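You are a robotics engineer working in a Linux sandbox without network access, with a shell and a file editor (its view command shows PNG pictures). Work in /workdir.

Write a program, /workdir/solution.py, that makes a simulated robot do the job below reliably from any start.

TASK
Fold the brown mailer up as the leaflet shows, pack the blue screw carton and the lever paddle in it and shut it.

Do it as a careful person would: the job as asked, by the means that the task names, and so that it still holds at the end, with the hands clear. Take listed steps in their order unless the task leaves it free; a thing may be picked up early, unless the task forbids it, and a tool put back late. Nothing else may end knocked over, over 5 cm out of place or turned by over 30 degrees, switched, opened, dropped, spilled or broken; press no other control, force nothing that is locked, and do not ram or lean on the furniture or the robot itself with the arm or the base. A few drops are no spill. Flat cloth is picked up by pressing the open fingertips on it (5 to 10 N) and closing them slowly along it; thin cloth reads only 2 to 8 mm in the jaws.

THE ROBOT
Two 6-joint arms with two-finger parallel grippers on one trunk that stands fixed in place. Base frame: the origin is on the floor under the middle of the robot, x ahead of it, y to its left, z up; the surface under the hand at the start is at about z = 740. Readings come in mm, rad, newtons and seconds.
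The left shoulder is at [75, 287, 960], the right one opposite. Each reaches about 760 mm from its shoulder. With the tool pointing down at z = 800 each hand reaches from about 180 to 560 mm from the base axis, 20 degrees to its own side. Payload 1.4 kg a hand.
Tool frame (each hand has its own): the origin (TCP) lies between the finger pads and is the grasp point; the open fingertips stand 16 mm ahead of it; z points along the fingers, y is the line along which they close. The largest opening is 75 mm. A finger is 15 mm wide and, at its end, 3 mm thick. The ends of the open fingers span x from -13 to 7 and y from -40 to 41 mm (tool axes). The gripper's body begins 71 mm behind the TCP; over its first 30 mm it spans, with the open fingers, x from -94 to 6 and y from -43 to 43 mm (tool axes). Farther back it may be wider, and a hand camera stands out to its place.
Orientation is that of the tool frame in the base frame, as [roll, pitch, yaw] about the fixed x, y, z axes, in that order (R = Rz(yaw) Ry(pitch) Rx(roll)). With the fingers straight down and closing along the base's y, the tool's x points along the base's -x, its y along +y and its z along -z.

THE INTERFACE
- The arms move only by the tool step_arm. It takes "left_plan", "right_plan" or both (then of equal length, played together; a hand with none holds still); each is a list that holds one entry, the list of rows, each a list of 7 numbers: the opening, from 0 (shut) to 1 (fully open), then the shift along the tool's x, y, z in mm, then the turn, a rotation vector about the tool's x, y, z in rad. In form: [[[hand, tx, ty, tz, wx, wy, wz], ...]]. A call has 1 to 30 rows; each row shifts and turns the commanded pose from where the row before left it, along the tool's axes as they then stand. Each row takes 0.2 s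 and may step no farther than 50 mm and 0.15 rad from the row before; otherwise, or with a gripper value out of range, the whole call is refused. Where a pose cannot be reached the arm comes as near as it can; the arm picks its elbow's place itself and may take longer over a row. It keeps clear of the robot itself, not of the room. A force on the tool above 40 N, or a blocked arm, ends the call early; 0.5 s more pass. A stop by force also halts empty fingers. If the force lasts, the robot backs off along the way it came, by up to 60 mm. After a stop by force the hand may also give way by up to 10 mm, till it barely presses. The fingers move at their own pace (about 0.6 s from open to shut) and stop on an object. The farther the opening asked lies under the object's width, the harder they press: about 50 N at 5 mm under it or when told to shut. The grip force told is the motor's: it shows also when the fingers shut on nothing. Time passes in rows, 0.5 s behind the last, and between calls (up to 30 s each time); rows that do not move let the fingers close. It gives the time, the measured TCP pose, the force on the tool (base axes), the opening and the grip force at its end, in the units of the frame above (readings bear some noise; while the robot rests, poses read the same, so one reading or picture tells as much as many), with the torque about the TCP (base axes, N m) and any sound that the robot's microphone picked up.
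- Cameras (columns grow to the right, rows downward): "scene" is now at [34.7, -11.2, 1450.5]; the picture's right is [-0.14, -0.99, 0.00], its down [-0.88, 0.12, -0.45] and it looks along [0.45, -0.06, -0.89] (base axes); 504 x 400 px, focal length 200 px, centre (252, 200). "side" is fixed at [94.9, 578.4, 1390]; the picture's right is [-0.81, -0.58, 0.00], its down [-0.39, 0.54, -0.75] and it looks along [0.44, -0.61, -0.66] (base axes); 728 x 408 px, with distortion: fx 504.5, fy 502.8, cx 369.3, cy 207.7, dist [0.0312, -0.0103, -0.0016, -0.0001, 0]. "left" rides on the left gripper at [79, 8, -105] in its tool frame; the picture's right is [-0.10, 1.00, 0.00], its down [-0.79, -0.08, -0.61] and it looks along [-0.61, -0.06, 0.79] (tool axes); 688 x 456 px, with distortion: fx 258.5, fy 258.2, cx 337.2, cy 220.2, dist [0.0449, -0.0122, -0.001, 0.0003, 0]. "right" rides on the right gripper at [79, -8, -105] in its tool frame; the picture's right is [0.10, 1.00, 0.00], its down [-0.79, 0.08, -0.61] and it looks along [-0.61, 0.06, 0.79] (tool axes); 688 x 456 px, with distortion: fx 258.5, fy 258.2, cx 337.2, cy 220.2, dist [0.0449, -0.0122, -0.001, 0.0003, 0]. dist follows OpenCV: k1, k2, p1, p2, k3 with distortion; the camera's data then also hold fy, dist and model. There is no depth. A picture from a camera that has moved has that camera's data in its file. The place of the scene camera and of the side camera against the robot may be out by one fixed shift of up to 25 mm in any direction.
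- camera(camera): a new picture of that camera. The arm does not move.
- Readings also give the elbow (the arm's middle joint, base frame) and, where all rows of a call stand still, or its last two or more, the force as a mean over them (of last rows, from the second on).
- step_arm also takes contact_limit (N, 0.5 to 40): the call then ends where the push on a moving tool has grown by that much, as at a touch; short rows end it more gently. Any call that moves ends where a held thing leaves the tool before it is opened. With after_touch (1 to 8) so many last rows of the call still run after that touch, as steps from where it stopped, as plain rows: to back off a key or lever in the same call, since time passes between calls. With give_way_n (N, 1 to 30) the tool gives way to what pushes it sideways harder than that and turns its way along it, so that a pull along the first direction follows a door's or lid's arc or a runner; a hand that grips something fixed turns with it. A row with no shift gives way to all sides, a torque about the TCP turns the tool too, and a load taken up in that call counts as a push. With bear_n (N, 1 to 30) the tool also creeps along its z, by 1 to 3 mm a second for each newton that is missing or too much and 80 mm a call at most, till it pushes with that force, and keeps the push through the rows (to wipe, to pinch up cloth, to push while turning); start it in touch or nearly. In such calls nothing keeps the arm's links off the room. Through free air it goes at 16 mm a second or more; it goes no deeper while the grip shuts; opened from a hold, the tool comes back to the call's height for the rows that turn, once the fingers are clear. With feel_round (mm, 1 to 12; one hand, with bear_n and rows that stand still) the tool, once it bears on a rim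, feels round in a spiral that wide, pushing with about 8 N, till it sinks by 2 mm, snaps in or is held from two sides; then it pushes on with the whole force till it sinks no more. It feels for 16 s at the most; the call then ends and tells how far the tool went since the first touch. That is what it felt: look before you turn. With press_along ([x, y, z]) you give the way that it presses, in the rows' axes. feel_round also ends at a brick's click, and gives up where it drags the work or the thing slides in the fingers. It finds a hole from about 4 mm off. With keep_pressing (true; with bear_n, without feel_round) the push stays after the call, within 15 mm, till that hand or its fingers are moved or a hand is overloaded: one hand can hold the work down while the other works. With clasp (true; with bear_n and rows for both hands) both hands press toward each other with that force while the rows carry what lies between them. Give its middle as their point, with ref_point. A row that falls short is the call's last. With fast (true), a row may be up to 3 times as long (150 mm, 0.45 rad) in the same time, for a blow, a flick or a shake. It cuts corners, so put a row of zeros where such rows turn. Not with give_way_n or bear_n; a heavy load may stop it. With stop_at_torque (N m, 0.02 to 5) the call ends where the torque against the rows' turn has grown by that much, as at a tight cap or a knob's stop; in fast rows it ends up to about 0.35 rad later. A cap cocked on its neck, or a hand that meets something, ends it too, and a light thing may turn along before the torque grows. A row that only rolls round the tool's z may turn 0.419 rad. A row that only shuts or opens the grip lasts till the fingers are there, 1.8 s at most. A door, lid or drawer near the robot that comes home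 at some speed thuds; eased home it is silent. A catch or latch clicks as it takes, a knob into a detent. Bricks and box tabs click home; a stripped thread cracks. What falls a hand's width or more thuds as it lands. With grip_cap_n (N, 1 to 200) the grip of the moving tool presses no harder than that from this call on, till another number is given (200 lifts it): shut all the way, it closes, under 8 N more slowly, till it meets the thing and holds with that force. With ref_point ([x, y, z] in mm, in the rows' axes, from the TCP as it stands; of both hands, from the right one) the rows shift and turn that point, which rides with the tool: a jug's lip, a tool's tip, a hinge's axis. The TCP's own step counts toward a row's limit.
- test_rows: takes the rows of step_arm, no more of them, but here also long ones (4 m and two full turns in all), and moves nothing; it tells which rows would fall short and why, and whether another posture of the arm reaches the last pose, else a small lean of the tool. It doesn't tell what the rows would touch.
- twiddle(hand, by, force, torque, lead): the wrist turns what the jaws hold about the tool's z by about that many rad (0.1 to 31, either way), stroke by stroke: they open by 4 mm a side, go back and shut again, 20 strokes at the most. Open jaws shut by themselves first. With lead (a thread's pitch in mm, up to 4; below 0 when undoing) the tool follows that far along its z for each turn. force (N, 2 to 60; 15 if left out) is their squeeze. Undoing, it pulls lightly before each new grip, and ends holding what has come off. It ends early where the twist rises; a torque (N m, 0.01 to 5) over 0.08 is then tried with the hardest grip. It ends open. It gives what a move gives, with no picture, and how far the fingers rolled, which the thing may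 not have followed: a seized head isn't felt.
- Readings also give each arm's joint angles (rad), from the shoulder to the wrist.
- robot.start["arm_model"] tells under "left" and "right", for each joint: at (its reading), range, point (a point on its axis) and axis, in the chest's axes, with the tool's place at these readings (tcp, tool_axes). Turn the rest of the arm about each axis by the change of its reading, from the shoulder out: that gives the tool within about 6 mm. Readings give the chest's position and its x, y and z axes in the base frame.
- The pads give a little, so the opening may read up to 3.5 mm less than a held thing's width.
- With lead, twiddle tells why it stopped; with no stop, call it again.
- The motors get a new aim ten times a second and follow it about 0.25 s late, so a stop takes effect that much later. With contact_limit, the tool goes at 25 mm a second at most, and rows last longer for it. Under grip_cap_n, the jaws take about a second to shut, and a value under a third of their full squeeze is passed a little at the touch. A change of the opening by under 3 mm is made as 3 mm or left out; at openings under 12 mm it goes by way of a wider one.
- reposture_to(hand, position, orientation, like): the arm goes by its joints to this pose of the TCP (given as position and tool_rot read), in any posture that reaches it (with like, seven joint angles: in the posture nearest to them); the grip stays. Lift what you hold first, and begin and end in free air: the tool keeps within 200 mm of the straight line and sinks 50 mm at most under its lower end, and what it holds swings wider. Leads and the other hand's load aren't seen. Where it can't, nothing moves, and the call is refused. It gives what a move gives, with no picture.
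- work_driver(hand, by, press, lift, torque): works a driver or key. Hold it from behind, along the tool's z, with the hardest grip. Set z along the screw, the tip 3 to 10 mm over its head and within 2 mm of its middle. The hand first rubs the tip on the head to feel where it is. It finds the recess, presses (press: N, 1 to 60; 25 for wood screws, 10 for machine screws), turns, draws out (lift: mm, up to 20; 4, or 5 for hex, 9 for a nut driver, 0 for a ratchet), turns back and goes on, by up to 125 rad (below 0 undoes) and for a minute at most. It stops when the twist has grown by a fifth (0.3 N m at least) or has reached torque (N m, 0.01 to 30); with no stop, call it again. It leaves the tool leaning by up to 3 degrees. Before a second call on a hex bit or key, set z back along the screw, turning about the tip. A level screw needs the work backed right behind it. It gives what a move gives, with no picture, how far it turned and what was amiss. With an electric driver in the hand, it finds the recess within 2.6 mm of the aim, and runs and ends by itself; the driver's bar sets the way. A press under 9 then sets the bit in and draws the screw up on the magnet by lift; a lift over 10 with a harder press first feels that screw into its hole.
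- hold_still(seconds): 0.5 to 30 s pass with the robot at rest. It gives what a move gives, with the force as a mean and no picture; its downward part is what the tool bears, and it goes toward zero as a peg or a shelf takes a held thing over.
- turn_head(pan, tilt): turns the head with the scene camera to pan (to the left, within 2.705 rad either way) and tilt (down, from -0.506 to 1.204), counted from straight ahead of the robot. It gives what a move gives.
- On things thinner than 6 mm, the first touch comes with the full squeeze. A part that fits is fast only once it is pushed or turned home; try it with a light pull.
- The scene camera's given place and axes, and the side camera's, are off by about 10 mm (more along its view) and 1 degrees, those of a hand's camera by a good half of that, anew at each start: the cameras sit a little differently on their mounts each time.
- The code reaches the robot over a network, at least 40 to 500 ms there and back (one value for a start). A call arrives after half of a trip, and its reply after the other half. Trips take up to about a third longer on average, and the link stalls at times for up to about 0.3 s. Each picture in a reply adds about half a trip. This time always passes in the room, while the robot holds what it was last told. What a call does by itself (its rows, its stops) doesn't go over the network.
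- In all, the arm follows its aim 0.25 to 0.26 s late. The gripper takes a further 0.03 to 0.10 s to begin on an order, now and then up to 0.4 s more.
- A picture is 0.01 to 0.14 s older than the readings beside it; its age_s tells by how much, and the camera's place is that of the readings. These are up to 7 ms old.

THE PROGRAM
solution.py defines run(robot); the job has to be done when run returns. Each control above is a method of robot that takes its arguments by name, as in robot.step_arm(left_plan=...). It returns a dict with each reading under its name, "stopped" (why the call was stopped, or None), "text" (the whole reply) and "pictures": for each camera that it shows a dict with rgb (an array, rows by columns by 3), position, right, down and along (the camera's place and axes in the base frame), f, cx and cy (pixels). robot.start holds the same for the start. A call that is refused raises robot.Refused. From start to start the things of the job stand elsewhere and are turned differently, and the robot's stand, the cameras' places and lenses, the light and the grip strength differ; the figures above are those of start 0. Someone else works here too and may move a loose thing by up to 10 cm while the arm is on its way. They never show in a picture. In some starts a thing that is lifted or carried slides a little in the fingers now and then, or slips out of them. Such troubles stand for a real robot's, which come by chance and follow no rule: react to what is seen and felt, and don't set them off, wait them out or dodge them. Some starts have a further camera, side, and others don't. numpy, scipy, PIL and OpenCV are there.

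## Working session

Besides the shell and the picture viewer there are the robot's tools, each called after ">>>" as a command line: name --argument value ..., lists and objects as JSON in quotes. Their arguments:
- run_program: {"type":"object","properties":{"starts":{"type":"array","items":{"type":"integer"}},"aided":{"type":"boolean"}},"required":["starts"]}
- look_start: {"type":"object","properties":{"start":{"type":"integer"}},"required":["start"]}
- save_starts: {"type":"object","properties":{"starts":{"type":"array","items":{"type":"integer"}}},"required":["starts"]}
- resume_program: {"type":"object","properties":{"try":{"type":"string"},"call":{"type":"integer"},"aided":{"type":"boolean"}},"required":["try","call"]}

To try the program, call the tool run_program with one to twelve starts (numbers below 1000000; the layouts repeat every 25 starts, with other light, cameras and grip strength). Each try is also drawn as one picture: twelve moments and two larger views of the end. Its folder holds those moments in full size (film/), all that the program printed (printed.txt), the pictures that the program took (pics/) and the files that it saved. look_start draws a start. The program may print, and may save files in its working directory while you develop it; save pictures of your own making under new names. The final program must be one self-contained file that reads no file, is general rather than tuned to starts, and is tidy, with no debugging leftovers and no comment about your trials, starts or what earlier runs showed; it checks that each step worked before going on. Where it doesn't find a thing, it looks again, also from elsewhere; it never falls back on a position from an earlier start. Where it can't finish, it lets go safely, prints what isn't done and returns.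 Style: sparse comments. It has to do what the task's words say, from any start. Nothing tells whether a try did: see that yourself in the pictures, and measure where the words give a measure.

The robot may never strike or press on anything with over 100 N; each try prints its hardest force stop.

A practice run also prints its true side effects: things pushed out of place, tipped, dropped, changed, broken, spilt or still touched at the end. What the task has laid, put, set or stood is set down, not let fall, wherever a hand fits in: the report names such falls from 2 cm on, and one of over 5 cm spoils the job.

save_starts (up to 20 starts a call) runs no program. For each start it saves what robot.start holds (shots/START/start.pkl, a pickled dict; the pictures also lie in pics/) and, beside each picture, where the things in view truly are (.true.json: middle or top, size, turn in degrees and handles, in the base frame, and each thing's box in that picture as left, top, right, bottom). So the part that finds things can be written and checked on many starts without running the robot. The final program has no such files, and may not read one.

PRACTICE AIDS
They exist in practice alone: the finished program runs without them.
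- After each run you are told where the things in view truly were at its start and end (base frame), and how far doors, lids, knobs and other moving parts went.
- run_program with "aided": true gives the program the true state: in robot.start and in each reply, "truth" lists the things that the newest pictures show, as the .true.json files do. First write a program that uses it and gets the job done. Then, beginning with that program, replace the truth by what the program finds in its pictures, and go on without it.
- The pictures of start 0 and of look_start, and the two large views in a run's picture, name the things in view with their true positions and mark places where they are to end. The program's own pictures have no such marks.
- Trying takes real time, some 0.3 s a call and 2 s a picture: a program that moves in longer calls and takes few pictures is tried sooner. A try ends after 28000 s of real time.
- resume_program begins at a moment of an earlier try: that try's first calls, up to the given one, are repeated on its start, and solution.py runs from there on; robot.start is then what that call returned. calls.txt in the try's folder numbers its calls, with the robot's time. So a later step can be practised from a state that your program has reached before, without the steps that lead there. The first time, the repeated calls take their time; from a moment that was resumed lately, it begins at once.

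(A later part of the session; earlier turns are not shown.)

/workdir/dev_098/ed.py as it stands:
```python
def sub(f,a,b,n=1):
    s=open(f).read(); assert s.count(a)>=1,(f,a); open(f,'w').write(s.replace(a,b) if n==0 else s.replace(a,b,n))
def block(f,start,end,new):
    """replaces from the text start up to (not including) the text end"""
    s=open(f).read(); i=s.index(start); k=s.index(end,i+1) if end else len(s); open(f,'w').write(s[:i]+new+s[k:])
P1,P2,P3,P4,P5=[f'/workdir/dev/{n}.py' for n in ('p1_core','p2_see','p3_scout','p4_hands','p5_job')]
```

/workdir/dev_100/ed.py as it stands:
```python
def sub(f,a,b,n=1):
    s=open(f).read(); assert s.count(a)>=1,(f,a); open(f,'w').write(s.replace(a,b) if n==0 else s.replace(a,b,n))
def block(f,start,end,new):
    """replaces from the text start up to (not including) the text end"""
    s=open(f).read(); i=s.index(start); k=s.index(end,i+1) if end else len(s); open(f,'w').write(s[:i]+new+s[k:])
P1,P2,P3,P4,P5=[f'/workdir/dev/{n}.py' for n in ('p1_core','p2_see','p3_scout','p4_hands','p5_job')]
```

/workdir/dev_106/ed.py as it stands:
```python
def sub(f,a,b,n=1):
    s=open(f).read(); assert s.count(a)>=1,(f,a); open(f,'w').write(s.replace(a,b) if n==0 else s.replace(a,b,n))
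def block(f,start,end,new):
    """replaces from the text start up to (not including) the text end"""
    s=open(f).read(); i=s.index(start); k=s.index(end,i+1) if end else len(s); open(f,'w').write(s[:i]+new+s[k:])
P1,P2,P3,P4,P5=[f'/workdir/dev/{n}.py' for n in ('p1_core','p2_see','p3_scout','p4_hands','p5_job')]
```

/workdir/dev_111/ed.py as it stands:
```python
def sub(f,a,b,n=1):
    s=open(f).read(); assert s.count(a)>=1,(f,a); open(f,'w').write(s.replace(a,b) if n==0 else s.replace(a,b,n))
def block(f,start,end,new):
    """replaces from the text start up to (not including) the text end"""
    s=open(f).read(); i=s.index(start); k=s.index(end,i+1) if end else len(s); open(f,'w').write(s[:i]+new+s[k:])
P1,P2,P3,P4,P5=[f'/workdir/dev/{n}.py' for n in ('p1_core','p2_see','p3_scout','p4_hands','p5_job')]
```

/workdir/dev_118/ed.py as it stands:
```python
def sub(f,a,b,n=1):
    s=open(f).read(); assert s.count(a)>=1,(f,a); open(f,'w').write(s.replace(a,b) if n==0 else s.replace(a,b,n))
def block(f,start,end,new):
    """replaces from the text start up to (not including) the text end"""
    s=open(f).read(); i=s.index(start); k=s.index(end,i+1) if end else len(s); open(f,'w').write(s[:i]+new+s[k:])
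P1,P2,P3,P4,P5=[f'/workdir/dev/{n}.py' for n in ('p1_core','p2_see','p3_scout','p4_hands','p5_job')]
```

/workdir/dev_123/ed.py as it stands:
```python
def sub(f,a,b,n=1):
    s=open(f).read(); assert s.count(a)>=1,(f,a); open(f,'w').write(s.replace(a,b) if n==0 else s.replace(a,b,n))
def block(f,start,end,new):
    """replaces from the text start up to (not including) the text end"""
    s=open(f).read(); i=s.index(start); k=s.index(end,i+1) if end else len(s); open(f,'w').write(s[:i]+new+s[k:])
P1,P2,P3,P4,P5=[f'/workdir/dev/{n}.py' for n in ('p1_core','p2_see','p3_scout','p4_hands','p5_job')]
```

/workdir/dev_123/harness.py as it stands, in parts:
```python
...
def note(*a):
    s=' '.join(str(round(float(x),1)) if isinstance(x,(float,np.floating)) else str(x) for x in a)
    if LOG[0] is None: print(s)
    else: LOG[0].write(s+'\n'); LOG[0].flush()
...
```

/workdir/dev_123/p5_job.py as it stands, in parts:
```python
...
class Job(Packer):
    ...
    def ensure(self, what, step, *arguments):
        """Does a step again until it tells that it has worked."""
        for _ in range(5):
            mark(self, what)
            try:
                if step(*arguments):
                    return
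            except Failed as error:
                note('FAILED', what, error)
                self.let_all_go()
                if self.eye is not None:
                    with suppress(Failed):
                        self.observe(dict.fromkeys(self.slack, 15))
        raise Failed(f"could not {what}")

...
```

View /workdir/v/packed.jpg

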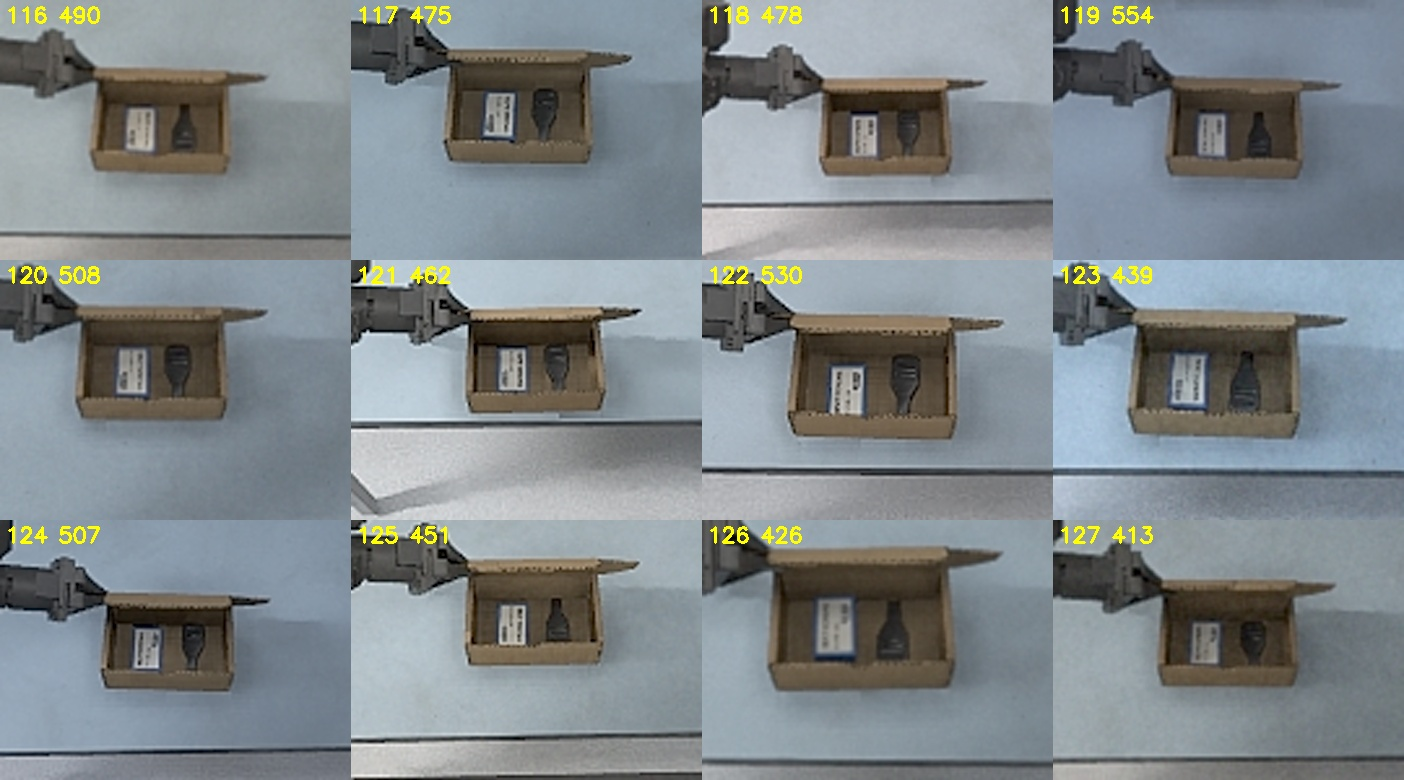

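```bash
cd /workdir/dev; python - <<'E'
from ed import *
sub(P5,"""                note('FAILED', what, error)
""","""                note('FAILED', what, error)
                print(f"Trouble on the way to {what}: {error}")
""".replace("Trouble on the way to","Trouble while trying to"))
E
cd ..; python build.py; diff solution.py solution_124.py; cp solution.py solution_125.py; rm -rf dev_125; cp -r dev dev_125
```

```text
1945 lines
1894,1895c1894
<             except Failed as error:
<                 print(f"Trouble while trying to {what}: {error}")
---
>             except Failed:
```

>>> run_program --starts '[128,129,130,131,132,133,134,135,136,137,138,139]' --aided false

```text
start 128: the program ran to its end; ended at 939 s after 510 calls; force stops 2, the hardest at 40 N; side effects: none; picture: runs/125_start128/film.png
truly, at the start (base frame, mm): brown mailer middle [449.0, -89.0, 741.0], turned -79.0 degrees; blue screw carton middle [570.0, 259.0, 750.0], turned 81.0 degrees; brown mailer inside top [453.0, -88.0, 743.0], turned -79.0 degrees; lever paddle middle [362.0, -327.0, 748.0], turned 29.0 degrees; brown mailer right front ear middle [384.0, -218.0, 741.0], turned to -0.0 degrees (shut 90.0, open 0.0); brown mailer right wall top middle [478.0, -248.0, 741.0], turned to 0.0 degrees (shut 90.0, open 0.0); brown mailer right outer wall middle [472.0, -213.0, 741.0], turned to -0.0 degrees (shut 90.0, open 0.0); brown mailer right inner wall middle [485.0, -283.0, 741.0], turned to 0.0 degrees (shut 90.0, open 0.0); brown mailer front wall middle [361.0, -105.0, 741.0], turned to 0.0 degrees (shut 90.0, open 0.0); brown mailer right back ear middle [556.0, -186.0, 741.0], turned to 0.0 degrees (shut 90.0, open 0.0); brown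 mailer back wall middle [536.0, -73.0, 741.0], turned to -0.0 degrees (shut 90.0, open 0.0); brown mailer left front ear middle [341.0, 8.0, 741.0], turned to -0.0 degrees (shut 90.0, open 0.0); brown mailer right lid wing middle [642.0, -161.0, 741.0], turned to 0.0 degrees (shut 90.0, open 0.0); brown mailer left outer wall middle [425.0, 35.0, 741.0], turned to -0.0 degrees (shut 90.0, open 0.0); brown mailer lid middle [622.0, -56.0, 741.0], turned to -0.0 degrees (shut 90.0, open 0.0); brown mailer left back ear middle [514.0, 40.0, 741.0], turned to 0.0 degrees (shut 90.0, open 0.0)
truly, at the end (base frame, mm): brown mailer middle [481.0, -19.0, 741.0], turned -87.0 degrees; blue screw carton middle [478.0, 16.0, 753.0], turned 8.0 degrees; brown mailer inside top [485.0, -18.0, 743.0], turned -87.0 degrees; lever paddle middle [485.0, -56.0, 751.0], turned 0.0 degrees; brown mailer right front ear middle [454.0, -110.0, 773.0], turned to 89.5 degrees (shut 90.0, open 0.0); brown mailer right wall top middle [486.0, -109.0, 807.0], turned to 86.0 degrees (shut 90.0, open 0.0)
truly, parts that move: brown mailer right front ear turns from 90 (shut) to 0 (open) degrees: -0 at the start, -63 to 155 on the way, 89.5 at the end; brown mailer right wall top turns from 90 (shut) to 0 (open) degrees: 0 at the start, -0.3 to 87.6 on the way, 86 at the end; brown mailer right outer wall turns from 90 (shut) to 0 (open) degrees: -0 at the start, -0.1 to 90.4 on the way, 89.6 at the end; brown mailer right inner wall turns from 90 (shut) to 0 (open) degrees: 0 at the start, 0 to 115.2 on the way, 93.3 at the end; brown mailer front wall turns from 90 (shut) to 0 (open) degrees: 0 at the start, 0 to 158.4 on the way, 89.3 at the end; brown mailer right back ear turns from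 90 (shut) to 0 (open) degrees: 0 at the start, -27 to 168.1 on the way, 89.5 at the end; brown mailer back wall turns from 90 (shut) to 0 (open) degrees: -0 at the start, -0 to 146.2 on the way, 90.9 at the end; brown mailer left front ear turns from 90 (shut) to 0 (open) degrees: -0 at the start, -69.4 to 153.3 on the way, 89.5 at the end
The mailer is folded, packed and shut.

start 129: the program ran to its end; ended at 855 s after 496 calls; force stops 0; side effects: none; picture: runs/125_start129/film.png
truly, at the start (base frame, mm): brown mailer middle [449.0, -25.0, 741.0], turned -133.0 degrees; blue screw carton middle [421.0, 287.0, 750.0], turned -122.0 degrees; brown mailer inside top [452.0, -28.0, 743.0], turned -133.0 degrees; lever paddle middle [425.0, -332.0, 748.0], turned -180.0 degrees; brown mailer right back ear middle [434.0, -169.0, 741.0], turned to 0.0 degrees (shut 90.0, open 0.0); brown mailer right inner wall middle [314.0, -169.0, 741.0], turned to 0.0 degrees (shut 90.0, open 0.0); brown mailer right wall top middle [338.0, -143.0, 741.0], turned to 0.0 degrees (shut 90.0, open 0.0); brown mailer front wall middle [384.0, 36.0, 741.0], turned to 0.0 degrees (shut 90.0, open 0.0); brown mailer right outer wall middle [363.0, -117.0, 741.0], turned to -0.0 degrees (shut 90.0, open 0.0); brown mailer right lid wing middle [505.0, -223.0, 741.0], turned to 0.0 degrees (shut 90.0, open 0.0); brown mailer left front ear middle [464.0, 119.0, 741.0], turned to -0.0 degrees (shut 90.0, open 0.0); brown mailer right front ear middle [306.0, -49.0, 741.0], turned to -0.0 degrees (shut 90.0, open 0.0); brown mailer back wall middle [514.0, -86.0, 741.0], turned to -0.0 degrees (shut 90.0, open 0.0); brown mailer lid middle [577.0, -146.0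, 741.0], turned to -0.0 degrees (shut 90.0, open 0.0); brown mailer left outer wall middle [535.0, 67.0, 741.0], turned to -0.0 degrees (shut 90.0, open 0.0); brown mailer left wall top middle [560.0, 93.0, 741.0], turned to 0.0 degrees (shut 90.0, open 0.0)
truly, at the end (base frame, mm): brown mailer middle [482.0, -7.0, 741.0], turned -84.0 degrees; blue screw carton middle [485.0, 29.0, 753.0], turned -176.0 degrees; brown mailer inside top [486.0, -6.0, 743.0], turned -84.0 degrees; lever paddle middle [492.0, -42.0, 751.0], turned -174.0 degrees; brown mailer right front ear middle [459.0, -99.0, 773.0], turned to 89.5 degrees (shut 90.0, open 0.0); brown mailer right wall top middle [491.0, -96.0, 807.0], turned to 83.4 degrees (shut 90.0, open 0.0); brown mailer left wall top middle [473.0, 83.0, 807.0], turned to 89.7 degrees (shut 90.0, open 0.0)
truly, parts that move: brown mailer right back ear turns from 90 (shut) to 0 (open) degrees: 0 at the start, -27.9 to 164.7 on the way, 89.5 at the end; brown mailer right inner wall turns from 90 (shut) to 0 (open) degrees: 0 at the start, -0.1 to 113.9 on the way, 95.9 at the end; brown mailer right wall top turns from 90 (shut) to 0 (open) degrees: 0 at the start, 0 to 84.8 on the way, 83.4 at the end; brown mailer front wall turns from 90 (shut) to 0 (open) degrees: 0 at the start, 0 to 157.2 on the way, 89.3 at the end; brown mailer right outer wall turns from 90 (shut) to 0 (open) degrees: -0 at the start, -0.1 to 90.4 on the way, 89.6 at the end; brown mailer right lid wing turns from 90 (shut) to 0 (open) degrees: 0 at the start, -0.4 to 172 on the way, 103.1 at the end; brown mailer left front ear turns from 90 (shut) to 0 (open) degrees: -0 at the start, -58.7 to 153.5 on the way, 89.5 at the end; brown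 mailer right front ear turns from 90 (shut) to 0 (open) degrees: -0 at the start, -65.3 to 151.9 on the way, 89.5 at the end
The mailer is folded, packed and shut.

start 130: the program ran to its end; ended at 924 s after 483 calls; force stops 1, the hardest at 41 N; side effects: none; picture: runs/125_start130/film.png
truly, at the start (base frame, mm): brown mailer middle [333.0, 52.0, 741.0], turned -64.0 degrees; blue screw carton middle [319.0, 394.0, 750.0], turned 158.0 degrees; brown mailer inside top [336.0, 54.0, 743.0], turned -64.0 degrees; lever paddle middle [400.0, -252.0, 748.0], turned 44.0 degrees; brown mailer right front ear middle [305.0, -90.0, 741.0], turned to -0.0 degrees (shut 90.0, open 0.0); brown mailer front wall middle [253.0, 13.0, 741.0], turned to 0.0 degrees (shut 90.0, open 0.0); brown mailer left outer wall middle [277.0, 165.0, 741.0], turned to -0.0 degrees (shut 90.0, open 0.0); brown mailer right outer wall middle [388.0, -61.0, 741.0], turned to -0.0 degrees (shut 90.0, open 0.0); brown mailer left wall top middle [261.0, 197.0, 741.0], turned to 0.0 degrees (shut 90.0, open 0.0); brown mailer left back ear middle [361.0, 194.0, 741.0], turned to 0.0 degrees (shut 90.0, open 0.0); brown mailer right wall top middle [404.0, -93.0, 741.0], turned to 0.0 degrees (shut 90.0, open 0.0); brown mailer left inner wall middle [246.0, 229.0, 741.0], turned to 0.0 degrees (shut 90.0, open 0.0); brown mailer left front ear middle [203.0, 116.0, 741.0], turned to -0.0 degrees (shut 90.0, open 0.0); brown mailer right inner wall middle [419.0, -125.0, 741.0], turned to 0.0 degrees (shut 90.0, open 0.0); brown mailer back wall middle [413.0, 91.0, 741.0], turned to -0.0 degrees (shut 90.0, open 0.0); brown mailer right back ear middle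 [462.0, -13.0, 741.0], turned to 0.0 degrees (shut 90.0, open 0.0)
truly, at the end (base frame, mm): brown mailer middle [490.0, 12.0, 741.0], turned -88.0 degrees; blue screw carton middle [490.0, 44.0, 753.0], turned -179.0 degrees; brown mailer inside top [494.0, 12.0, 743.0], turned -88.0 degrees; lever paddle middle [491.0, -26.0, 751.0], turned -3.0 degrees; brown mailer left wall top middle [486.0, 102.0, 807.0], turned to 88.1 degrees (shut 90.0, open 0.0); brown mailer left front ear middle [454.0, 101.0, 773.0], turned to 89.5 degrees (shut 90.0, open 0.0); brown mailer left outer wall middle [486.0, 106.0, 774.0], turned to 89.6 degrees (shut 90.0, open 0.0); brown mailer left inner wall middle [486.0, 98.0, 775.0], turned to 91.2 degrees (shut 90.0, open 0.0)
truly, parts that move: brown mailer right front ear turns from 90 (shut) to 0 (open) degrees: -0 at the start, -62.6 to 154.9 on the way, 89.5 at the end; brown mailer front wall turns from 90 (shut) to 0 (open) degrees: 0 at the start, 0 to 158.2 on the way, 89.3 at the end; brown mailer left outer wall turns from 90 (shut) to 0 (open) degrees: -0 at the start, -0.8 to 90.5 on the way, 89.6 at the end; brown mailer right outer wall turns from 90 (shut) to 0 (open) degrees: -0 at the start, -0.1 to 90.4 on the way, 89.6 at the end; brown mailer left wall top turns from 90 (shut) to 0 (open) degrees: 0 at the start, 0 to 99 on the way, 88.1 at the end; brown mailer left back ear turns from 90 (shut) to 0 (open) degrees: 0 at the start, -32.4 to 172 on the way, 89.5 at the end; brown mailer right wall top turns from 90 (shut) to 0 (open) degrees: 0 at the start, -0.1 to 85 on the way, 83.5 at the end; brown mailer left inner wall turns from 90 (shut) to 0 (open) degrees: 0 at the start, 0 to 109.1 on the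 way, 91.2 at the end
The mailer is folded, packed and shut.

start 131: the program ran to its end; ended at 972 s after 524 calls; force stops 1, the hardest at 40 N; side effects: none; picture: runs/125_start131/film.png
truly, at the start (base frame, mm): brown mailer middle [440.0, 163.0, 741.0], turned 141.0 degrees; blue screw carton middle [615.0, 385.0, 750.0], turned 148.0 degrees; brown mailer inside top [437.0, 160.0, 743.0], turned 141.0 degrees; lever paddle middle [486.0, -238.0, 748.0], turned 71.0 degrees; brown mailer tuck flap middle [275.0, -38.0, 741.0], turned to -0.0 degrees (shut 90.0, open 0.0); brown mailer lid middle [328.0, 26.0, 741.0], turned to -0.0 degrees (shut 90.0, open 0.0); brown mailer left lid wing middle [410.0, -41.0, 741.0], turned to 0.0 degrees (shut 90.0, open 0.0); brown mailer right lid wing middle [246.0, 94.0, 741.0], turned to -0.0 degrees (shut 90.0, open 0.0); brown mailer back wall middle [383.0, 94.0, 741.0], turned to -0.0 degrees (shut 90.0, open 0.0); brown mailer left back ear middle [473.0, 22.0, 741.0], turned to 0.0 degrees (shut 90.0, open 0.0); brown mailer right inner wall middle [287.0, 288.0, 741.0], turned to -0.0 degrees (shut 90.0, open 0.0); brown mailer right back ear middle [295.0, 168.0, 741.0], turned to -0.0 degrees (shut 90.0, open 0.0); brown mailer right wall top middle [315.0, 266.0, 741.0], turned to -0.0 degrees (shut 90.0, open 0.0); brown mailer right front ear middle [406.0, 304.0, 741.0], turned to -0.0 degrees (shut 90.0, open 0.0); brown mailer right outer wall middle [342.0, 243.0, 741.0], turned to -0.0 degrees (shut 90.0, open 0.0); brown mailer left outer wall middle [537.0, 83.0, 741.0], turned to -0.0 degrees (shut 90.0, open 0.0)
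truly, at the end (base frame, mm): brown mailer middle [482.0, -14.0, 741.0], turned -84.0 degrees; blue screw carton middle [474.0, 17.0, 753.0], turned -174.0 degrees; brown mailer inside top [486.0, -14.0, 743.0], turned -84.0 degrees; lever paddle middle [495.0, -44.0, 751.0], turned 2.0 degrees; brown mailer right front ear middle [459.0, -107.0, 773.0], turned to 89.5 degrees (shut 90.0, open 0.0); brown mailer right wall top middle [491.0, -104.0, 807.0], turned to 84.3 degrees (shut 90.0, open 0.0)
truly, parts that move: brown mailer tuck flap turns from 90 (shut) to 0 (open) degrees: -0 at the start, -0 to 125.5 on the way, 88.1 at the end; brown mailer lid turns from 90 (shut) to 0 (open) degrees: -0 at the start, -43.7 to 91.5 on the way, 91.5 at the end; brown mailer left lid wing turns from 90 (shut) to 0 (open) degrees: 0 at the start, -1.3 to 172 on the way, 103.2 at the end; brown mailer right lid wing turns from 90 (shut) to 0 (open) degrees: -0 at the start, -0.2 to 172 on the way, 103.1 at the end; brown mailer back wall turns from 90 (shut) to 0 (open) degrees: -0 at the start, -0 to 148.8 on the way, 90.9 at the end; brown mailer left back ear turns from 90 (shut) to 0 (open) degrees: 0 at the start, -35 to 172 on the way, 89.5 at the end; brown mailer right inner wall turns from 90 (shut) to 0 (open) degrees: -0 at the start, -0 to 112.3 on the way, 95 at the end; brown mailer right back ear turns from 90 (shut) to 0 (open) degrees: -0 at the start, -35 to 167.1 on the way, 89.5 at the end
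Trouble while trying to move the lever paddle aside: the jaws missed the lever paddle
The mailer is folded, packed and shut.

start 132: the program ran to its end; ended at 841 s after 473 calls; force stops 0; side effects: none; picture: runs/125_start132/film.png
truly, at the start (base frame, mm): brown mailer middle [423.0, -167.0, 741.0], turned -25.0 degrees; blue screw carton middle [339.0, 257.0, 750.0], turned 139.0 degrees; brown mailer inside top [425.0, -163.0, 743.0], turned -25.0 degrees; lever paddle middle [400.0, -535.0, 748.0], turned 35.0 degrees; brown mailer left back ear middle [355.0, -39.0, 741.0], turned to 0.0 degrees (shut 90.0, open 0.0); brown mailer left inner wall middle [244.0, -84.0, 741.0], turned to -0.0 degrees (shut 90.0, open 0.0); brown mailer left lid wing middle [401.0, 38.0, 741.0], turned to 0.0 degrees (shut 90.0, open 0.0); brown mailer left wall top middle [276.0, -99.0, 741.0], turned to -0.0 degrees (shut 90.0, open 0.0); brown mailer left outer wall middle [309.0, -114.0, 741.0], turned to -0.0 degrees (shut 90.0, open 0.0); brown mailer back wall middle [461.0, -86.0, 741.0], turned to -0.0 degrees (shut 90.0, open 0.0); brown mailer lid middle [497.0, -7.0, 741.0], turned to -0.0 degrees (shut 90.0, open 0.0); brown mailer left front ear middle [282.0, -198.0, 741.0], turned to -0.0 degrees (shut 90.0, open 0.0); brown mailer tuck flap middle [532.0, 69.0, 741.0], turned to -0.0 degrees (shut 90.0, open 0.0); brown mailer front wall middle [386.0, -247.0, 741.0], turned to 0.0 degrees (shut 90.0, open 0.0); brown mailer right lid wing middle [593.0, -51.0, 741.0], turned to 0.0 degrees (shut 90.0, open 0.0); brown mailer right back ear middle [564.0, -135.0, 741.0], turned to 0.0 degrees (shut 90.0, open 0.0)
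truly, at the end (base frame, mm): brown mailer middle [491.0, -17.0, 741.0], turned -86.0 degrees; blue screw carton middle [493.0, 16.0, 753.0], turned -176.0 degrees; brown mailer inside top [495.0, -17.0, 743.0], turned -86.0 degrees; lever paddle middle [496.0, -51.0, 751.0], turned 1.0 degrees; brown mailer right front ear middle [467.0, -109.0, 773.0], turned to 89.5 degrees (shut 90.0, open 0.0); brown mailer right wall top middle [498.0, -107.0, 807.0], turned to 88.4 degrees (shut 90.0, open 0.0)
truly, parts that move: brown mailer left back ear turns from 90 (shut) to 0 (open) degrees: 0 at the start, -27.9 to 167.3 on the way, 89.5 at the end; brown mailer left inner wall turns from 90 (shut) to 0 (open) degrees: -0 at the start, -0 to 118.9 on the way, 89.7 at the end; brown mailer left lid wing turns from 90 (shut) to 0 (open) degrees: 0 at the start, -0.8 to 172 on the way, 103.2 at the end; brown mailer left wall top turns from 90 (shut) to 0 (open) degrees: -0 at the start, -0 to 90.2 on the way, 89.6 at the end; brown mailer left outer wall turns from 90 (shut) to 0 (open) degrees: -0 at the start, -0.1 to 90.7 on the way, 89.6 at the end; brown mailer back wall turns from 90 (shut) to 0 (open) degrees: -0 at the start, -0 to 147 on the way, 90.9 at the end; brown mailer lid turns from 90 (shut) to 0 (open) degrees: -0 at the start, -43.5 to 91.5 on the way, 91.5 at the end; brown mailer left front ear turns from 90 (shut) to 0 (open) degrees: -0 at the start, -68 to 154.6 on the way, 89.5 at the end
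The mailer is folded, packed and shut.

start 133: the program ran to its end; ended at 867 s after 483 calls; force stops 3, the hardest at 40 N; side effects: none; picture: runs/125_start133/film.png
truly, at the start (base frame, mm): brown mailer middle [426.0, -13.0, 741.0], turned -79.0 degrees; blue screw carton middle [332.0, 430.0, 750.0], turned -137.0 degrees; brown mailer inside top [430.0, -12.0, 743.0], turned -79.0 degrees; lever paddle middle [528.0, -310.0, 748.0], turned -148.0 degrees; brown mailer left inner wall middle [388.0, 180.0, 741.0], turned to 0.0 degrees (shut 90.0, open 0.0); brown mailer left wall top middle [395.0, 146.0, 741.0], turned to 0.0 degrees (shut 90.0, open 0.0); brown mailer left outer wall middle [402.0, 111.0, 741.0], turned to -0.0 degrees (shut 90.0, open 0.0); brown mailer left front ear middle [318.0, 83.0, 741.0], turned to -0.0 degrees (shut 90.0, open 0.0); brown mailer left back ear middle [490.0, 116.0, 741.0], turned to 0.0 degrees (shut 90.0, open 0.0); brown mailer left lid wing middle [579.0, 124.0, 741.0], turned to 0.0 degrees (shut 90.0, open 0.0); brown mailer front wall middle [339.0, -30.0, 741.0], turned to 0.0 degrees (shut 90.0, open 0.0); brown mailer back wall middle [513.0, 4.0, 741.0], turned to -0.0 degrees (shut 90.0, open 0.0); brown mailer lid middle [599.0, 20.0, 741.0], turned to -0.0 degrees (shut 90.0, open 0.0); brown mailer right inner wall middle [463.0, -207.0, 741.0], turned to 0.0 degrees (shut 90.0, open 0.0); brown mailer right front ear middle [361.0, -143.0, 741.0], turned to -0.0 degrees (shut 90.0, open 0.0); brown mailer right outer wall middle [450.0, -137.0, 741.0], turned to -0.0 degrees (shut 90.0, open 0.0)
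truly, at the end (base frame, mm): brown mailer middle [483.0, -9.0, 741.0], turned -86.0 degrees; blue screw carton middle [480.0, 21.0, 753.0], turned -178.0 degrees; brown mailer inside top [487.0, -9.0, 743.0], turned -86.0 degrees; lever paddle middle [492.0, -45.0, 751.0], turned -179.0 degrees; brown mailer right front ear middle [458.0, -101.0, 773.0], turned to 89.5 degrees (shut 90.0, open 0.0); brown mailer right wall top middle [490.0, -99.0, 807.0], turned to 88.9 degrees (shut 90.0, open 0.0); brown mailer right outer wall middle [490.0, -102.0, 774.0], turned to 89.6 degrees (shut 90.0, open 0.0)
truly, parts that move: brown mailer left inner wall turns from 90 (shut) to 0 (open) degrees: 0 at the start, 0 to 106 on the way, 92.3 at the end; brown mailer left wall top turns from 90 (shut) to 0 (open) degrees: 0 at the start, -0.1 to 99 on the way, 87 at the end; brown mailer left outer wall turns from 90 (shut) to 0 (open) degrees: -0 at the start, -0.2 to 90.5 on the way, 89.6 at the end; brown mailer left front ear turns from 90 (shut) to 0 (open) degrees: -0 at the start, -69.2 to 156.9 on the way, 89.5 at the end; brown mailer left back ear turns from 90 (shut) to 0 (open) degrees: 0 at the start, -28.6 to 170.1 on the way, 89.5 at the end; brown mailer left lid wing turns from 90 (shut) to 0 (open) degrees: 0 at the start, -1 to 172 on the way, 103.2 at the end; brown mailer front wall turns from 90 (shut) to 0 (open) degrees: 0 at the start, 0 to 158.5 on the way, 89.3 at the end; brown mailer back wall turns from 90 (shut) to 0 (open) degrees: -0 at the start, -0 to 147.3 on the way, 90.9 at the end
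The mailer is folded, packed and shut.

start 134: the program ran to its end; ended at 1010 s after 511 calls; force stops 1, the hardest at 40 N; side effects: none; picture: runs/125_start134/film.png
truly, at the start (base frame, mm): brown mailer middle [405.0, -69.0, 741.0], turned 178.0 degrees; blue screw carton middle [424.0, 200.0, 750.0], turned -14.0 degrees; brown mailer inside top [405.0, -73.0, 743.0], turned 178.0 degrees; lever paddle middle [269.0, -423.0, 748.0], turned -164.0 degrees; brown mailer right front ear middle [293.0, 23.0, 741.0], turned to -0.0 degrees (shut 90.0, open 0.0); brown mailer right outer wall middle [279.0, -65.0, 741.0], turned to -0.0 degrees (shut 90.0, open 0.0); brown mailer right wall top middle [243.0, -63.0, 741.0], turned to -0.0 degrees (shut 90.0, open 0.0); brown mailer right inner wall middle [208.0, -62.0, 741.0], turned to -0.0 degrees (shut 90.0, open 0.0); brown mailer front wall middle [408.0, 20.0, 741.0], turned to 0.0 degrees (shut 90.0, open 0.0); brown mailer right lid wing middle [293.0, -242.0, 741.0], turned to 0.0 degrees (shut 90.0, open 0.0); brown mailer lid middle [399.0, -245.0, 741.0], turned to -0.0 degrees (shut 90.0, open 0.0); brown mailer tuck flap middle [396.0, -329.0, 741.0], turned to -0.0 degrees (shut 90.0, open 0.0); brown mailer right back ear middle [287.0, -153.0, 741.0], turned to 0.0 degrees (shut 90.0, open 0.0); brown mailer back wall middle [402.0, -158.0, 741.0], turned to -0.0 degrees (shut 90.0, open 0.0); brown mailer left lid wing middle [505.0, -249.0, 741.0], turned to 0.0 degrees (shut 90.0, open 0.0); brown mailer left front ear middle [523.0, 15.0, 741.0], turned to -0.0 degrees (shut 90.0, open 0.0)
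truly, at the end (base frame, mm): brown mailer middle [477.0, -3.0, 741.0], turned -83.0 degrees; blue screw carton middle [472.0, 33.0, 753.0], turned 4.0 degrees; brown mailer inside top [481.0, -3.0, 743.0], turned -83.0 degrees; lever paddle middle [489.0, -38.0, 751.0], turned -176.0 degrees; brown mailer left wall top middle [466.0, 86.0, 807.0], turned to 90.0 degrees (shut 90.0, open 0.0); brown mailer right front ear middle [457.0, -97.0, 773.0], turned to 89.5 degrees (shut 90.0, open 0.0); brown mailer left front ear middle [434.0, 82.0, 773.0], turned to 89.5 degrees (shut 90.0, open 0.0)
truly, parts that move: brown mailer right front ear turns from 90 (shut) to 0 (open) degrees: -0 at the start, -68.6 to 153.4 on the way, 89.5 at the end; brown mailer right outer wall turns from 90 (shut) to 0 (open) degrees: -0 at the start, -0.1 to 90.4 on the way, 89.6 at the end; brown mailer right wall top turns from 90 (shut) to 0 (open) degrees: -0 at the start, -0 to 85.6 on the way, 84.2 at the end; brown mailer right inner wall turns from 90 (shut) to 0 (open) degrees: -0 at the start, -0 to 109.5 on the way, 95.2 at the end; brown mailer front wall turns from 90 (shut) to 0 (open) degrees: 0 at the start, 0 to 158.1 on the way, 89.3 at the end; brown mailer right lid wing turns from 90 (shut) to 0 (open) degrees: 0 at the start, 0 to 172 on the way, 103.1 at the end; brown mailer lid turns from 90 (shut) to 0 (open) degrees: -0 at the start, -43.5 to 91.5 on the way, 91.5 at the end; brown mailer tuck flap turns from 90 (shut) to 0 (open) degrees: -0 at the start, -0 to 127.3 on the way, 88.1 at the end
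The mailer is folded, packed and shut.

start 135: the program ran to its end; ended at 873 s after 487 calls; force stops 1, the hardest at 40 N; side effects: none; picture: runs/125_start135/film.png
truly, at the start (base frame, mm): brown mailer middle [544.0, -71.0, 741.0], turned 136.0 degrees; blue screw carton middle [516.0, 201.0, 750.0], turned 173.0 degrees; brown mailer inside top [541.0, -74.0, 743.0], turned 136.0 degrees; lever paddle middle [454.0, -538.0, 748.0], turned -157.0 degrees; brown mailer right lid wing middle [345.0, -124.0, 741.0], turned to 0.0 degrees (shut 90.0, open 0.0); brown mailer tuck flap middle [363.0, -258.0, 741.0], turned to -0.0 degrees (shut 90.0, open 0.0); brown mailer lid middle [421.0, -198.0, 741.0], turned to -0.0 degrees (shut 90.0, open 0.0); brown mailer right back ear middle [400.0, -54.0, 741.0], turned to 0.0 degrees (shut 90.0, open 0.0); brown mailer back wall middle [482.0, -135.0, 741.0], turned to -0.0 degrees (shut 90.0, open 0.0); brown mailer left lid wing middle [497.0, -272.0, 741.0], turned to 0.0 degrees (shut 90.0, open 0.0); brown mailer right outer wall middle [454.0, 17.0, 741.0], turned to -0.0 degrees (shut 90.0, open 0.0); brown mailer right wall top middle [428.0, 42.0, 741.0], turned to 0.0 degrees (shut 90.0, open 0.0); brown mailer right inner wall middle [402.0, 66.0, 741.0], turned to 0.0 degrees (shut 90.0, open 0.0); brown mailer left back ear middle [566.0, -214.0, 741.0], turned to 0.0 degrees (shut 90.0, open 0.0); brown mailer right front ear middle [522.0, 72.0, 741.0], turned to -0.0 degrees (shut 90.0, open 0.0); brown mailer left outer wall middle [634.0, -159.0, 741.0], turned to -0.0 degrees (shut 90.0, open 0.0)
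truly, at the end (base frame, mm): brown mailer middle [480.0, -17.0, 741.0], turned -86.0 degrees; blue screw carton middle [474.0, 14.0, 753.0], turned -174.0 degrees; brown mailer inside top [484.0, -17.0, 743.0], turned -86.0 degrees; lever paddle middle [492.0, -51.0, 751.0], turned -175.0 degrees; brown mailer right front ear middle [455.0, -110.0, 773.0], turned to 89.5 degrees (shut 90.0, open 0.0); brown mailer right wall top middle [487.0, -107.0, 807.0], turned to 88.5 degrees (shut 90.0, open 0.0); brown mailer right outer wall middle [487.0, -111.0, 774.0], turned to 89.6 degrees (shut 90.0, open 0.0); brown mailer right inner wall middle [487.0, -103.0, 775.0], turned to 90.9 degrees (shut 90.0, open 0.0)
truly, parts that move: brown mailer right lid wing turns from 90 (shut) to 0 (open) degrees: 0 at the start, -0.5 to 172 on the way, 103.2 at the end; brown mailer tuck flap turns from 90 (shut) to 0 (open) degrees: -0 at the start, -0 to 126.6 on the way, 88.1 at the end; brown mailer lid turns from 90 (shut) to 0 (open) degrees: -0 at the start, -42.5 to 91.5 on the way, 91.5 at the end; brown mailer right back ear turns from 90 (shut) to 0 (open) degrees: 0 at the start, -27.9 to 167 on the way, 89.5 at the end; brown mailer back wall turns from 90 (shut) to 0 (open) degrees: -0 at the start, -0 to 146.9 on the way, 90.9 at the end; brown mailer left lid wing turns from 90 (shut) to 0 (open) degrees: 0 at the start, -0.5 to 172 on the way, 103.2 at the end; brown mailer right outer wall turns from 90 (shut) to 0 (open) degrees: -0 at the start, -0.4 to 90.4 on the way, 89.6 at the end; brown mailer right wall top turns from 90 (shut) to 0 (open) degrees: 0 at the start, 0 to 90.5 on the way, 88.5 at the end
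The mailer is folded, packed and shut.

start 136: the program ran to its end; ended at 1050 s after 545 calls; force stops 0; side effects: none; picture: runs/125_start136/film.png
truly, at the start (base frame, mm): brown mailer middle [441.0, 53.0, 741.0], turned -54.0 degrees; blue screw carton middle [494.0, 451.0, 750.0], turned -24.0 degrees; brown mailer inside top [445.0, 55.0, 743.0], turned -54.0 degrees; lever paddle middle [436.0, -191.0, 748.0], turned -34.0 degrees; brown mailer left wall top middle [345.0, 183.0, 741.0], turned to -0.0 degrees (shut 90.0, open 0.0); brown mailer left inner wall middle [325.0, 211.0, 741.0], turned to -0.0 degrees (shut 90.0, open 0.0); brown mailer left outer wall middle [367.0, 154.0, 741.0], turned to -0.0 degrees (shut 90.0, open 0.0); brown mailer left back ear middle [444.0, 197.0, 741.0], turned to 0.0 degrees (shut 90.0, open 0.0); brown mailer left front ear middle [303.0, 93.0, 741.0], turned to -0.0 degrees (shut 90.0, open 0.0); brown mailer left lid wing middle [521.0, 243.0, 741.0], turned to 0.0 degrees (shut 90.0, open 0.0); brown mailer back wall middle [513.0, 105.0, 741.0], turned to -0.0 degrees (shut 90.0, open 0.0); brown mailer front wall middle [370.0, 0.0, 741.0], turned to 0.0 degrees (shut 90.0, open 0.0); brown mailer lid middle [584.0, 157.0, 741.0], turned to -0.0 degrees (shut 90.0, open 0.0); brown mailer right back ear middle [580.0, 12.0, 741.0], turned to 0.0 degrees (shut 90.0, open 0.0); brown mailer right outer wall middle [516.0, -49.0, 741.0], turned to -0.0 degrees (shut 90.0, open 0.0); brown mailer right front ear middle [439.0, -92.0, 741.0], turned to -0.0 degrees (shut 90.0, open 0.0)
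truly, at the end (base frame, mm): brown mailer middle [485.0, -6.0, 741.0], turned -83.0 degrees; blue screw carton middle [482.0, 24.0, 753.0], turned 6.0 degrees; brown mailer inside top [489.0, -6.0, 743.0], turned -83.0 degrees; lever paddle middle [488.0, -44.0, 751.0], turned 4.0 degrees; brown mailer right front ear middle [464.0, -99.0, 773.0], turned to 89.5 degrees (shut 90.0, open 0.0); brown mailer right wall top middle [495.0, -96.0, 807.0], turned to 80.0 degrees (shut 90.0, open 0.0)
truly, parts that move: brown mailer left wall top turns from 90 (shut) to 0 (open) degrees: -0 at the start, -0.9 to 99 on the way, 88.9 at the end; brown mailer left inner wall turns from 90 (shut) to 0 (open) degrees: -0 at the start, -0.3 to 106.6 on the way, 90.5 at the end; brown mailer left outer wall turns from 90 (shut) to 0 (open) degrees: -0 at the start, -0.4 to 90.6 on the way, 89.6 at the end; brown mailer left back ear turns from 90 (shut) to 0 (open) degrees: 0 at the start, -28.7 to 172 on the way, 89.5 at the end; brown mailer left front ear turns from 90 (shut) to 0 (open) degrees: -0 at the start, -67.8 to 151.9 on the way, 89.5 at the end; brown mailer left lid wing turns from 90 (shut) to 0 (open) degrees: 0 at the start, -1.4 to 172 on the way, 103.2 at the end; brown mailer back wall turns from 90 (shut) to 0 (open) degrees: -0 at the start, -0 to 147.3 on the way, 90.9 at the end; brown mailer front wall turns from 90 (shut) to 0 (open) degrees: 0 at the start, 0 to 157.9 on the way, 89.3 at the end
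Trouble while trying to roll the left side: the side flap stays flat
The mailer is folded, packed and shut.

start 137: the program ran to its end; ended at 907 s after 433 calls; force stops 2, the hardest at 40 N; side effects: none; picture: runs/125_start137/film.png
truly, at the start (base frame, mm): brown mailer middle [435.0, 82.0, 741.0], turned -103.0 degrees; blue screw carton middle [395.0, 345.0, 750.0], turned -47.0 degrees; brown mailer inside top [439.0, 81.0, 743.0], turned -103.0 degrees; lever paddle middle [666.0, -160.0, 748.0], turned -92.0 degrees; brown mailer left front ear middle [376.0, 214.0, 741.0], turned to -0.0 degrees (shut 90.0, open 0.0); brown mailer left wall top middle [472.0, 239.0, 741.0], turned to 0.0 degrees (shut 90.0, open 0.0); brown mailer left outer wall middle [464.0, 204.0, 741.0], turned to -0.0 degrees (shut 90.0, open 0.0); brown mailer left inner wall middle [480.0, 274.0, 741.0], turned to 0.0 degrees (shut 90.0, open 0.0); brown mailer front wall middle [348.0, 102.0, 741.0], turned to 0.0 degrees (shut 90.0, open 0.0); brown mailer left back ear middle [547.0, 173.0, 741.0], turned to 0.0 degrees (shut 90.0, open 0.0); brown mailer back wall middle [522.0, 61.0, 741.0], turned to -0.0 degrees (shut 90.0, open 0.0); brown mailer right front ear middle [323.0, -10.0, 741.0], turned to -0.0 degrees (shut 90.0, open 0.0); brown mailer left lid wing middle [631.0, 144.0, 741.0], turned to 0.0 degrees (shut 90.0, open 0.0); brown mailer right outer wall middle [406.0, -41.0, 741.0], turned to -0.0 degrees (shut 90.0, open 0.0); brown mailer lid middle [607.0, 41.0, 741.0], turned to -0.0 degrees (shut 90.0, open 0.0); brown mailer right back ear middle [494.0, -50.0, 741.0], turned to 0.0 degrees (shut 90.0, open 0.0)
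truly, at the end (base frame, mm): brown mailer middle [401.0, -19.0, 741.0], turned -97.0 degrees; blue screw carton middle [395.0, 453.0, 750.0], turned 1.0 degrees; brown mailer inside top [404.0, -19.0, 743.0], turned -97.0 degrees; lever paddle middle [413.0, -459.0, 748.0], turned 177.0 degrees; brown mailer left inner wall middle [418.0, 130.0, 827.0], turned to 19.1 degrees (shut 90.0, open 0.0); brown mailer right lid wing middle [466.0, -133.0, 858.0], turned to -0.7 degrees (shut 90.0, open 0.0); brown mailer left wall top middle [416.0, 117.0, 794.0], turned to 1.3 degrees (shut 90.0, open 0.0); brown mailer right wall top middle [390.0, -109.0, 807.0], turned to 81.6 degrees (shut 90.0, open 0.0); brown mailer right front ear middle [358.0, -105.0, 773.0], turned to 89.5 degrees (shut 90.0, open 0.0); brown mailer right outer wall middle [390.0, -112.0, 774.0], turned to 89.6 degrees (shut 90.0, open 0.0); brown mailer right inner wall middle [391.0, -105.0, 776.0], turned to 97.7 degrees (shut 90.0, open 0.0); brown mailer right back ear middle [422.0, -112.0, 773.0], turned to 89.5 degrees (shut 90.0, open 0.0); brown mailer left outer wall middle [414.0, 94.0, 767.0], turned to 50.2 degrees (shut 90.0, open 0.0); brown mailer left front ear middle [379.0, 76.0, 773.0], turned to 85.0 degrees (shut 90.0, open 0.0); brown mailer left lid wing middle [489.0, 77.0, 858.0], turned to 0.3 degrees (shut 90.0, open 0.0)
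truly, parts that move: brown mailer left front ear turns from 90 (shut) to 0 (open) degrees: -0 at the start, -60.5 to 149.9 on the way, 85 at the end; brown mailer left wall top turns from 90 (shut) to 0 (open) degrees: 0 at the start, -1.4 to 11.1 on the way, 1.3 at the end; brown mailer left outer wall turns from 90 (shut) to 0 (open) degrees: -0 at the start, -1 to 90.5 on the way, 50.2 at the end; brown mailer left inner wall turns from 90 (shut) to 0 (open) degrees: 0 at the start, 0 to 42.8 on the way, 19.1 at the end; brown mailer front wall turns from 90 (shut) to 0 (open) degrees: 0 at the start, 0 to 157.5 on the way, 88.1 at the end; brown mailer left back ear turns from 90 (shut) to 0 (open) degrees: 0 at the start, -27.9 to 172 on the way, 91.9 at the end; brown mailer back wall turns from 90 (shut) to 0 (open) degrees: -0 at the start, -0 to 146.9 on the way, 88.9 at the end; brown mailer right front ear turns from 90 (shut) to 0 (open) degrees: -0 at the start, -66.5 to 154.5 on the way, 89.5 at the end
Trouble while trying to roll the left side: the side flap does not bend over
Trouble while trying to roll the left side: left hand out of reach, approached as far as the arm can: row 1 (row 1: the arm would meet the other arm; short by 26.0 mm and 0.105 rad)
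Trouble while trying to roll the left side: the side flap does not bend over
Trouble while trying to roll the left side: the side flap does not bend over
Trouble while trying to roll the left side: the side flap does not bend over
Stopped: could not roll the left side. Not done: roll the left side; pack the screw carton; pack the lever paddle; fold the wings and the tuck flap; shut the lid

start 138: the program ran to its end; ended at 870 s after 494 calls; force stops 1, the hardest at 40 N; side effects: none; picture: runs/125_start138/film.png
truly, at the start (base frame, mm): brown mailer middle [447.0, -45.0, 741.0], turned -145.0 degrees; blue screw carton middle [396.0, 209.0, 750.0], turned 31.0 degrees; brown mailer inside top [449.0, -48.0, 743.0], turned -145.0 degrees; lever paddle middle [280.0, -260.0, 748.0], turned -26.0 degrees; brown mailer right outer wall middle [344.0, -118.0, 741.0], turned to -0.0 degrees (shut 90.0, open 0.0); brown mailer right back ear middle [403.0, -183.0, 741.0], turned to 0.0 degrees (shut 90.0, open 0.0); brown mailer right wall top middle [314.0, -139.0, 741.0], turned to 0.0 degrees (shut 90.0, open 0.0); brown mailer right inner wall middle [286.0, -159.0, 741.0], turned to 0.0 degrees (shut 90.0, open 0.0); brown mailer right lid wing middle [462.0, -251.0, 741.0], turned to 0.0 degrees (shut 90.0, open 0.0); brown mailer right front ear middle [302.0, -40.0, 741.0], turned to -0.0 degrees (shut 90.0, open 0.0); brown mailer back wall middle [498.0, -118.0, 741.0], turned to -0.0 degrees (shut 90.0, open 0.0); brown mailer lid middle [548.0, -189.0, 741.0], turned to 0.0 degrees (shut 90.0, open 0.0); brown mailer front wall middle [395.0, 27.0, 741.0], turned to 0.0 degrees (shut 90.0, open 0.0); brown mailer tuck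 flap middle [597.0, -258.0, 741.0], turned to -0.0 degrees (shut 90.0, open 0.0); brown mailer left back ear middle [591.0, -50.0, 741.0], turned to 0.0 degrees (shut 90.0, open 0.0); brown mailer left outer wall middle [549.0, 28.0, 741.0], turned to -0.0 degrees (shut 90.0, open 0.0)
truly, at the end (base frame, mm): brown mailer middle [478.0, -21.0, 741.0], turned -85.0 degrees; blue screw carton middle [470.0, 10.0, 753.0], turned 6.0 degrees; brown mailer inside top [482.0, -20.0, 743.0], turned -85.0 degrees; lever paddle middle [478.0, -58.0, 751.0], turned 3.0 degrees; brown mailer right front ear middle [454.0, -113.0, 773.0], turned to 89.5 degrees (shut 90.0, open 0.0); brown mailer right wall top middle [486.0, -110.0, 807.0], turned to 87.9 degrees (shut 90.0, open 0.0)
truly, parts that move: brown mailer right outer wall turns from 90 (shut) to 0 (open) degrees: -0 at the start, -0.1 to 90.4 on the way, 89.6 at the end; brown mailer right back ear turns from 90 (shut) to 0 (open) degrees: 0 at the start, -27.9 to 166.2 on the way, 89.5 at the end; brown mailer right wall top turns from 90 (shut) to 0 (open) degrees: 0 at the start, 0 to 89.4 on the way, 87.9 at the end; brown mailer right inner wall turns from 90 (shut) to 0 (open) degrees: 0 at the start, 0 to 112.3 on the way, 91.4 at the end; brown mailer right lid wing turns from 90 (shut) to 0 (open) degrees: 0 at the start, -0.3 to 172 on the way, 103.1 at the end; brown mailer right front ear turns from 90 (shut) to 0 (open) degrees: -0 at the start, -70.4 to 153.7 on the way, 89.5 at the end; brown mailer back wall turns from 90 (shut) to 0 (open) degrees: -0 at the start, -0 to 147.1 on the way, 90.9 at the end; brown mailer lid turns from 90 (shut) to 0 (open) degrees: 0 at the start, -42.9 to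 91.5 on the way, 91.5 at the end
The mailer is folded, packed and shut.

start 139: the program ran to its end; ended at 935 s after 512 calls; force stops 1, the hardest at 40 N; side effects: none; picture: runs/125_start139/film.png
truly, at the start (base frame, mm): brown mailer middle [422.0, 19.0, 741.0], turned -109.0 degrees; blue screw carton middle [329.0, 334.0, 750.0], turned 147.0 degrees; brown mailer inside top [425.0, 18.0, 743.0], turned -109.0 degrees; lever paddle middle [480.0, -321.0, 748.0], turned 10.0 degrees; brown mailer right front ear middle [301.0, -60.0, 741.0], turned to -0.0 degrees (shut 90.0, open 0.0); brown mailer right outer wall middle [380.0, -100.0, 741.0], turned to -0.0 degrees (shut 90.0, open 0.0); brown mailer right wall top middle [368.0, -134.0, 741.0], turned to 0.0 degrees (shut 90.0, open 0.0); brown mailer right inner wall middle [356.0, -167.0, 741.0], turned to 0.0 degrees (shut 90.0, open 0.0); brown mailer front wall middle [338.0, 49.0, 741.0], turned to 0.0 degrees (shut 90.0, open 0.0); brown mailer right back ear middle [466.0, -119.0, 741.0], turned to 0.0 degrees (shut 90.0, open 0.0); brown mailer left front ear middle [377.0, 157.0, 741.0], turned to -0.0 degrees (shut 90.0, open 0.0); brown mailer back wall middle [506.0, -11.0, 741.0], turned to -0.0 degrees (shut 90.0, open 0.0); brown mailer right lid wing middle [553.0, -140.0, 741.0], turned to 0.0 degrees (shut 90.0, open 0.0); brown mailer left outer wall middle [464.0, 138.0, 741.0], turned to -0.0 degrees (shut 90.0, open 0.0); brown mailer left wall top middle [476.0, 172.0, 741.0], turned to 0.0 degrees (shut 90.0, open 0.0); brown mailer left inner wall middle [487.0, 205.0, 741.0], turned to 0.0 degrees (shut 90.0, open 0.0)
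truly, at the end (base frame, mm): brown mailer middle [469.0, -15.0, 741.0], turned -84.0 degrees; blue screw carton middle [466.0, 16.0, 753.0], turned -174.0 degrees; brown mailer inside top [473.0, -14.0, 743.0], turned -84.0 degrees; lever paddle middle [478.0, -53.0, 751.0], turned 4.0 degrees; brown mailer right front ear middle [446.0, -107.0, 773.0], turned to 89.5 degrees (shut 90.0, open 0.0); brown mailer right wall top middle [478.0, -104.0, 807.0], turned to 89.0 degrees (shut 90.0, open 0.0); brown mailer right outer wall middle [478.0, -108.0, 774.0], turned to 89.6 degrees (shut 90.0, open 0.0)
truly, parts that move: brown mailer right front ear turns from 90 (shut) to 0 (open) degrees: -0 at the start, -66.9 to 155.2 on the way, 89.5 at the end; brown mailer right outer wall turns from 90 (shut) to 0 (open) degrees: -0 at the start, -0.1 to 90.4 on the way, 89.6 at the end; brown mailer right wall top turns from 90 (shut) to 0 (open) degrees: 0 at the start, 0 to 90.5 on the way, 89 at the end; brown mailer right inner wall turns from 90 (shut) to 0 (open) degrees: 0 at the start, 0 to 111 on the way, 90.3 at the end; brown mailer front wall turns from 90 (shut) to 0 (open) degrees: 0 at the start, -0.1 to 157.7 on the way, 89.3 at the end; brown mailer right back ear turns from 90 (shut) to 0 (open) degrees: 0 at the start, -32.2 to 168.3 on the way, 89.5 at the end; brown mailer left front ear turns from 90 (shut) to 0 (open) degrees: -0 at the start, -60.1 to 155 on the way, 89.5 at the end; brown mailer back wall turns from 90 (shut) to 0 (open) degrees: -0 at the start, -0 to 148.1 on the way, 90.9 at the end
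Trouble while trying to fold the right ears: stopped in row 7 (right hand): the force on the tool passed its limit at 40 N (the readings are from after the stop); the commanded pose is now the measured one
The mailer is folded, packed and shut.
```

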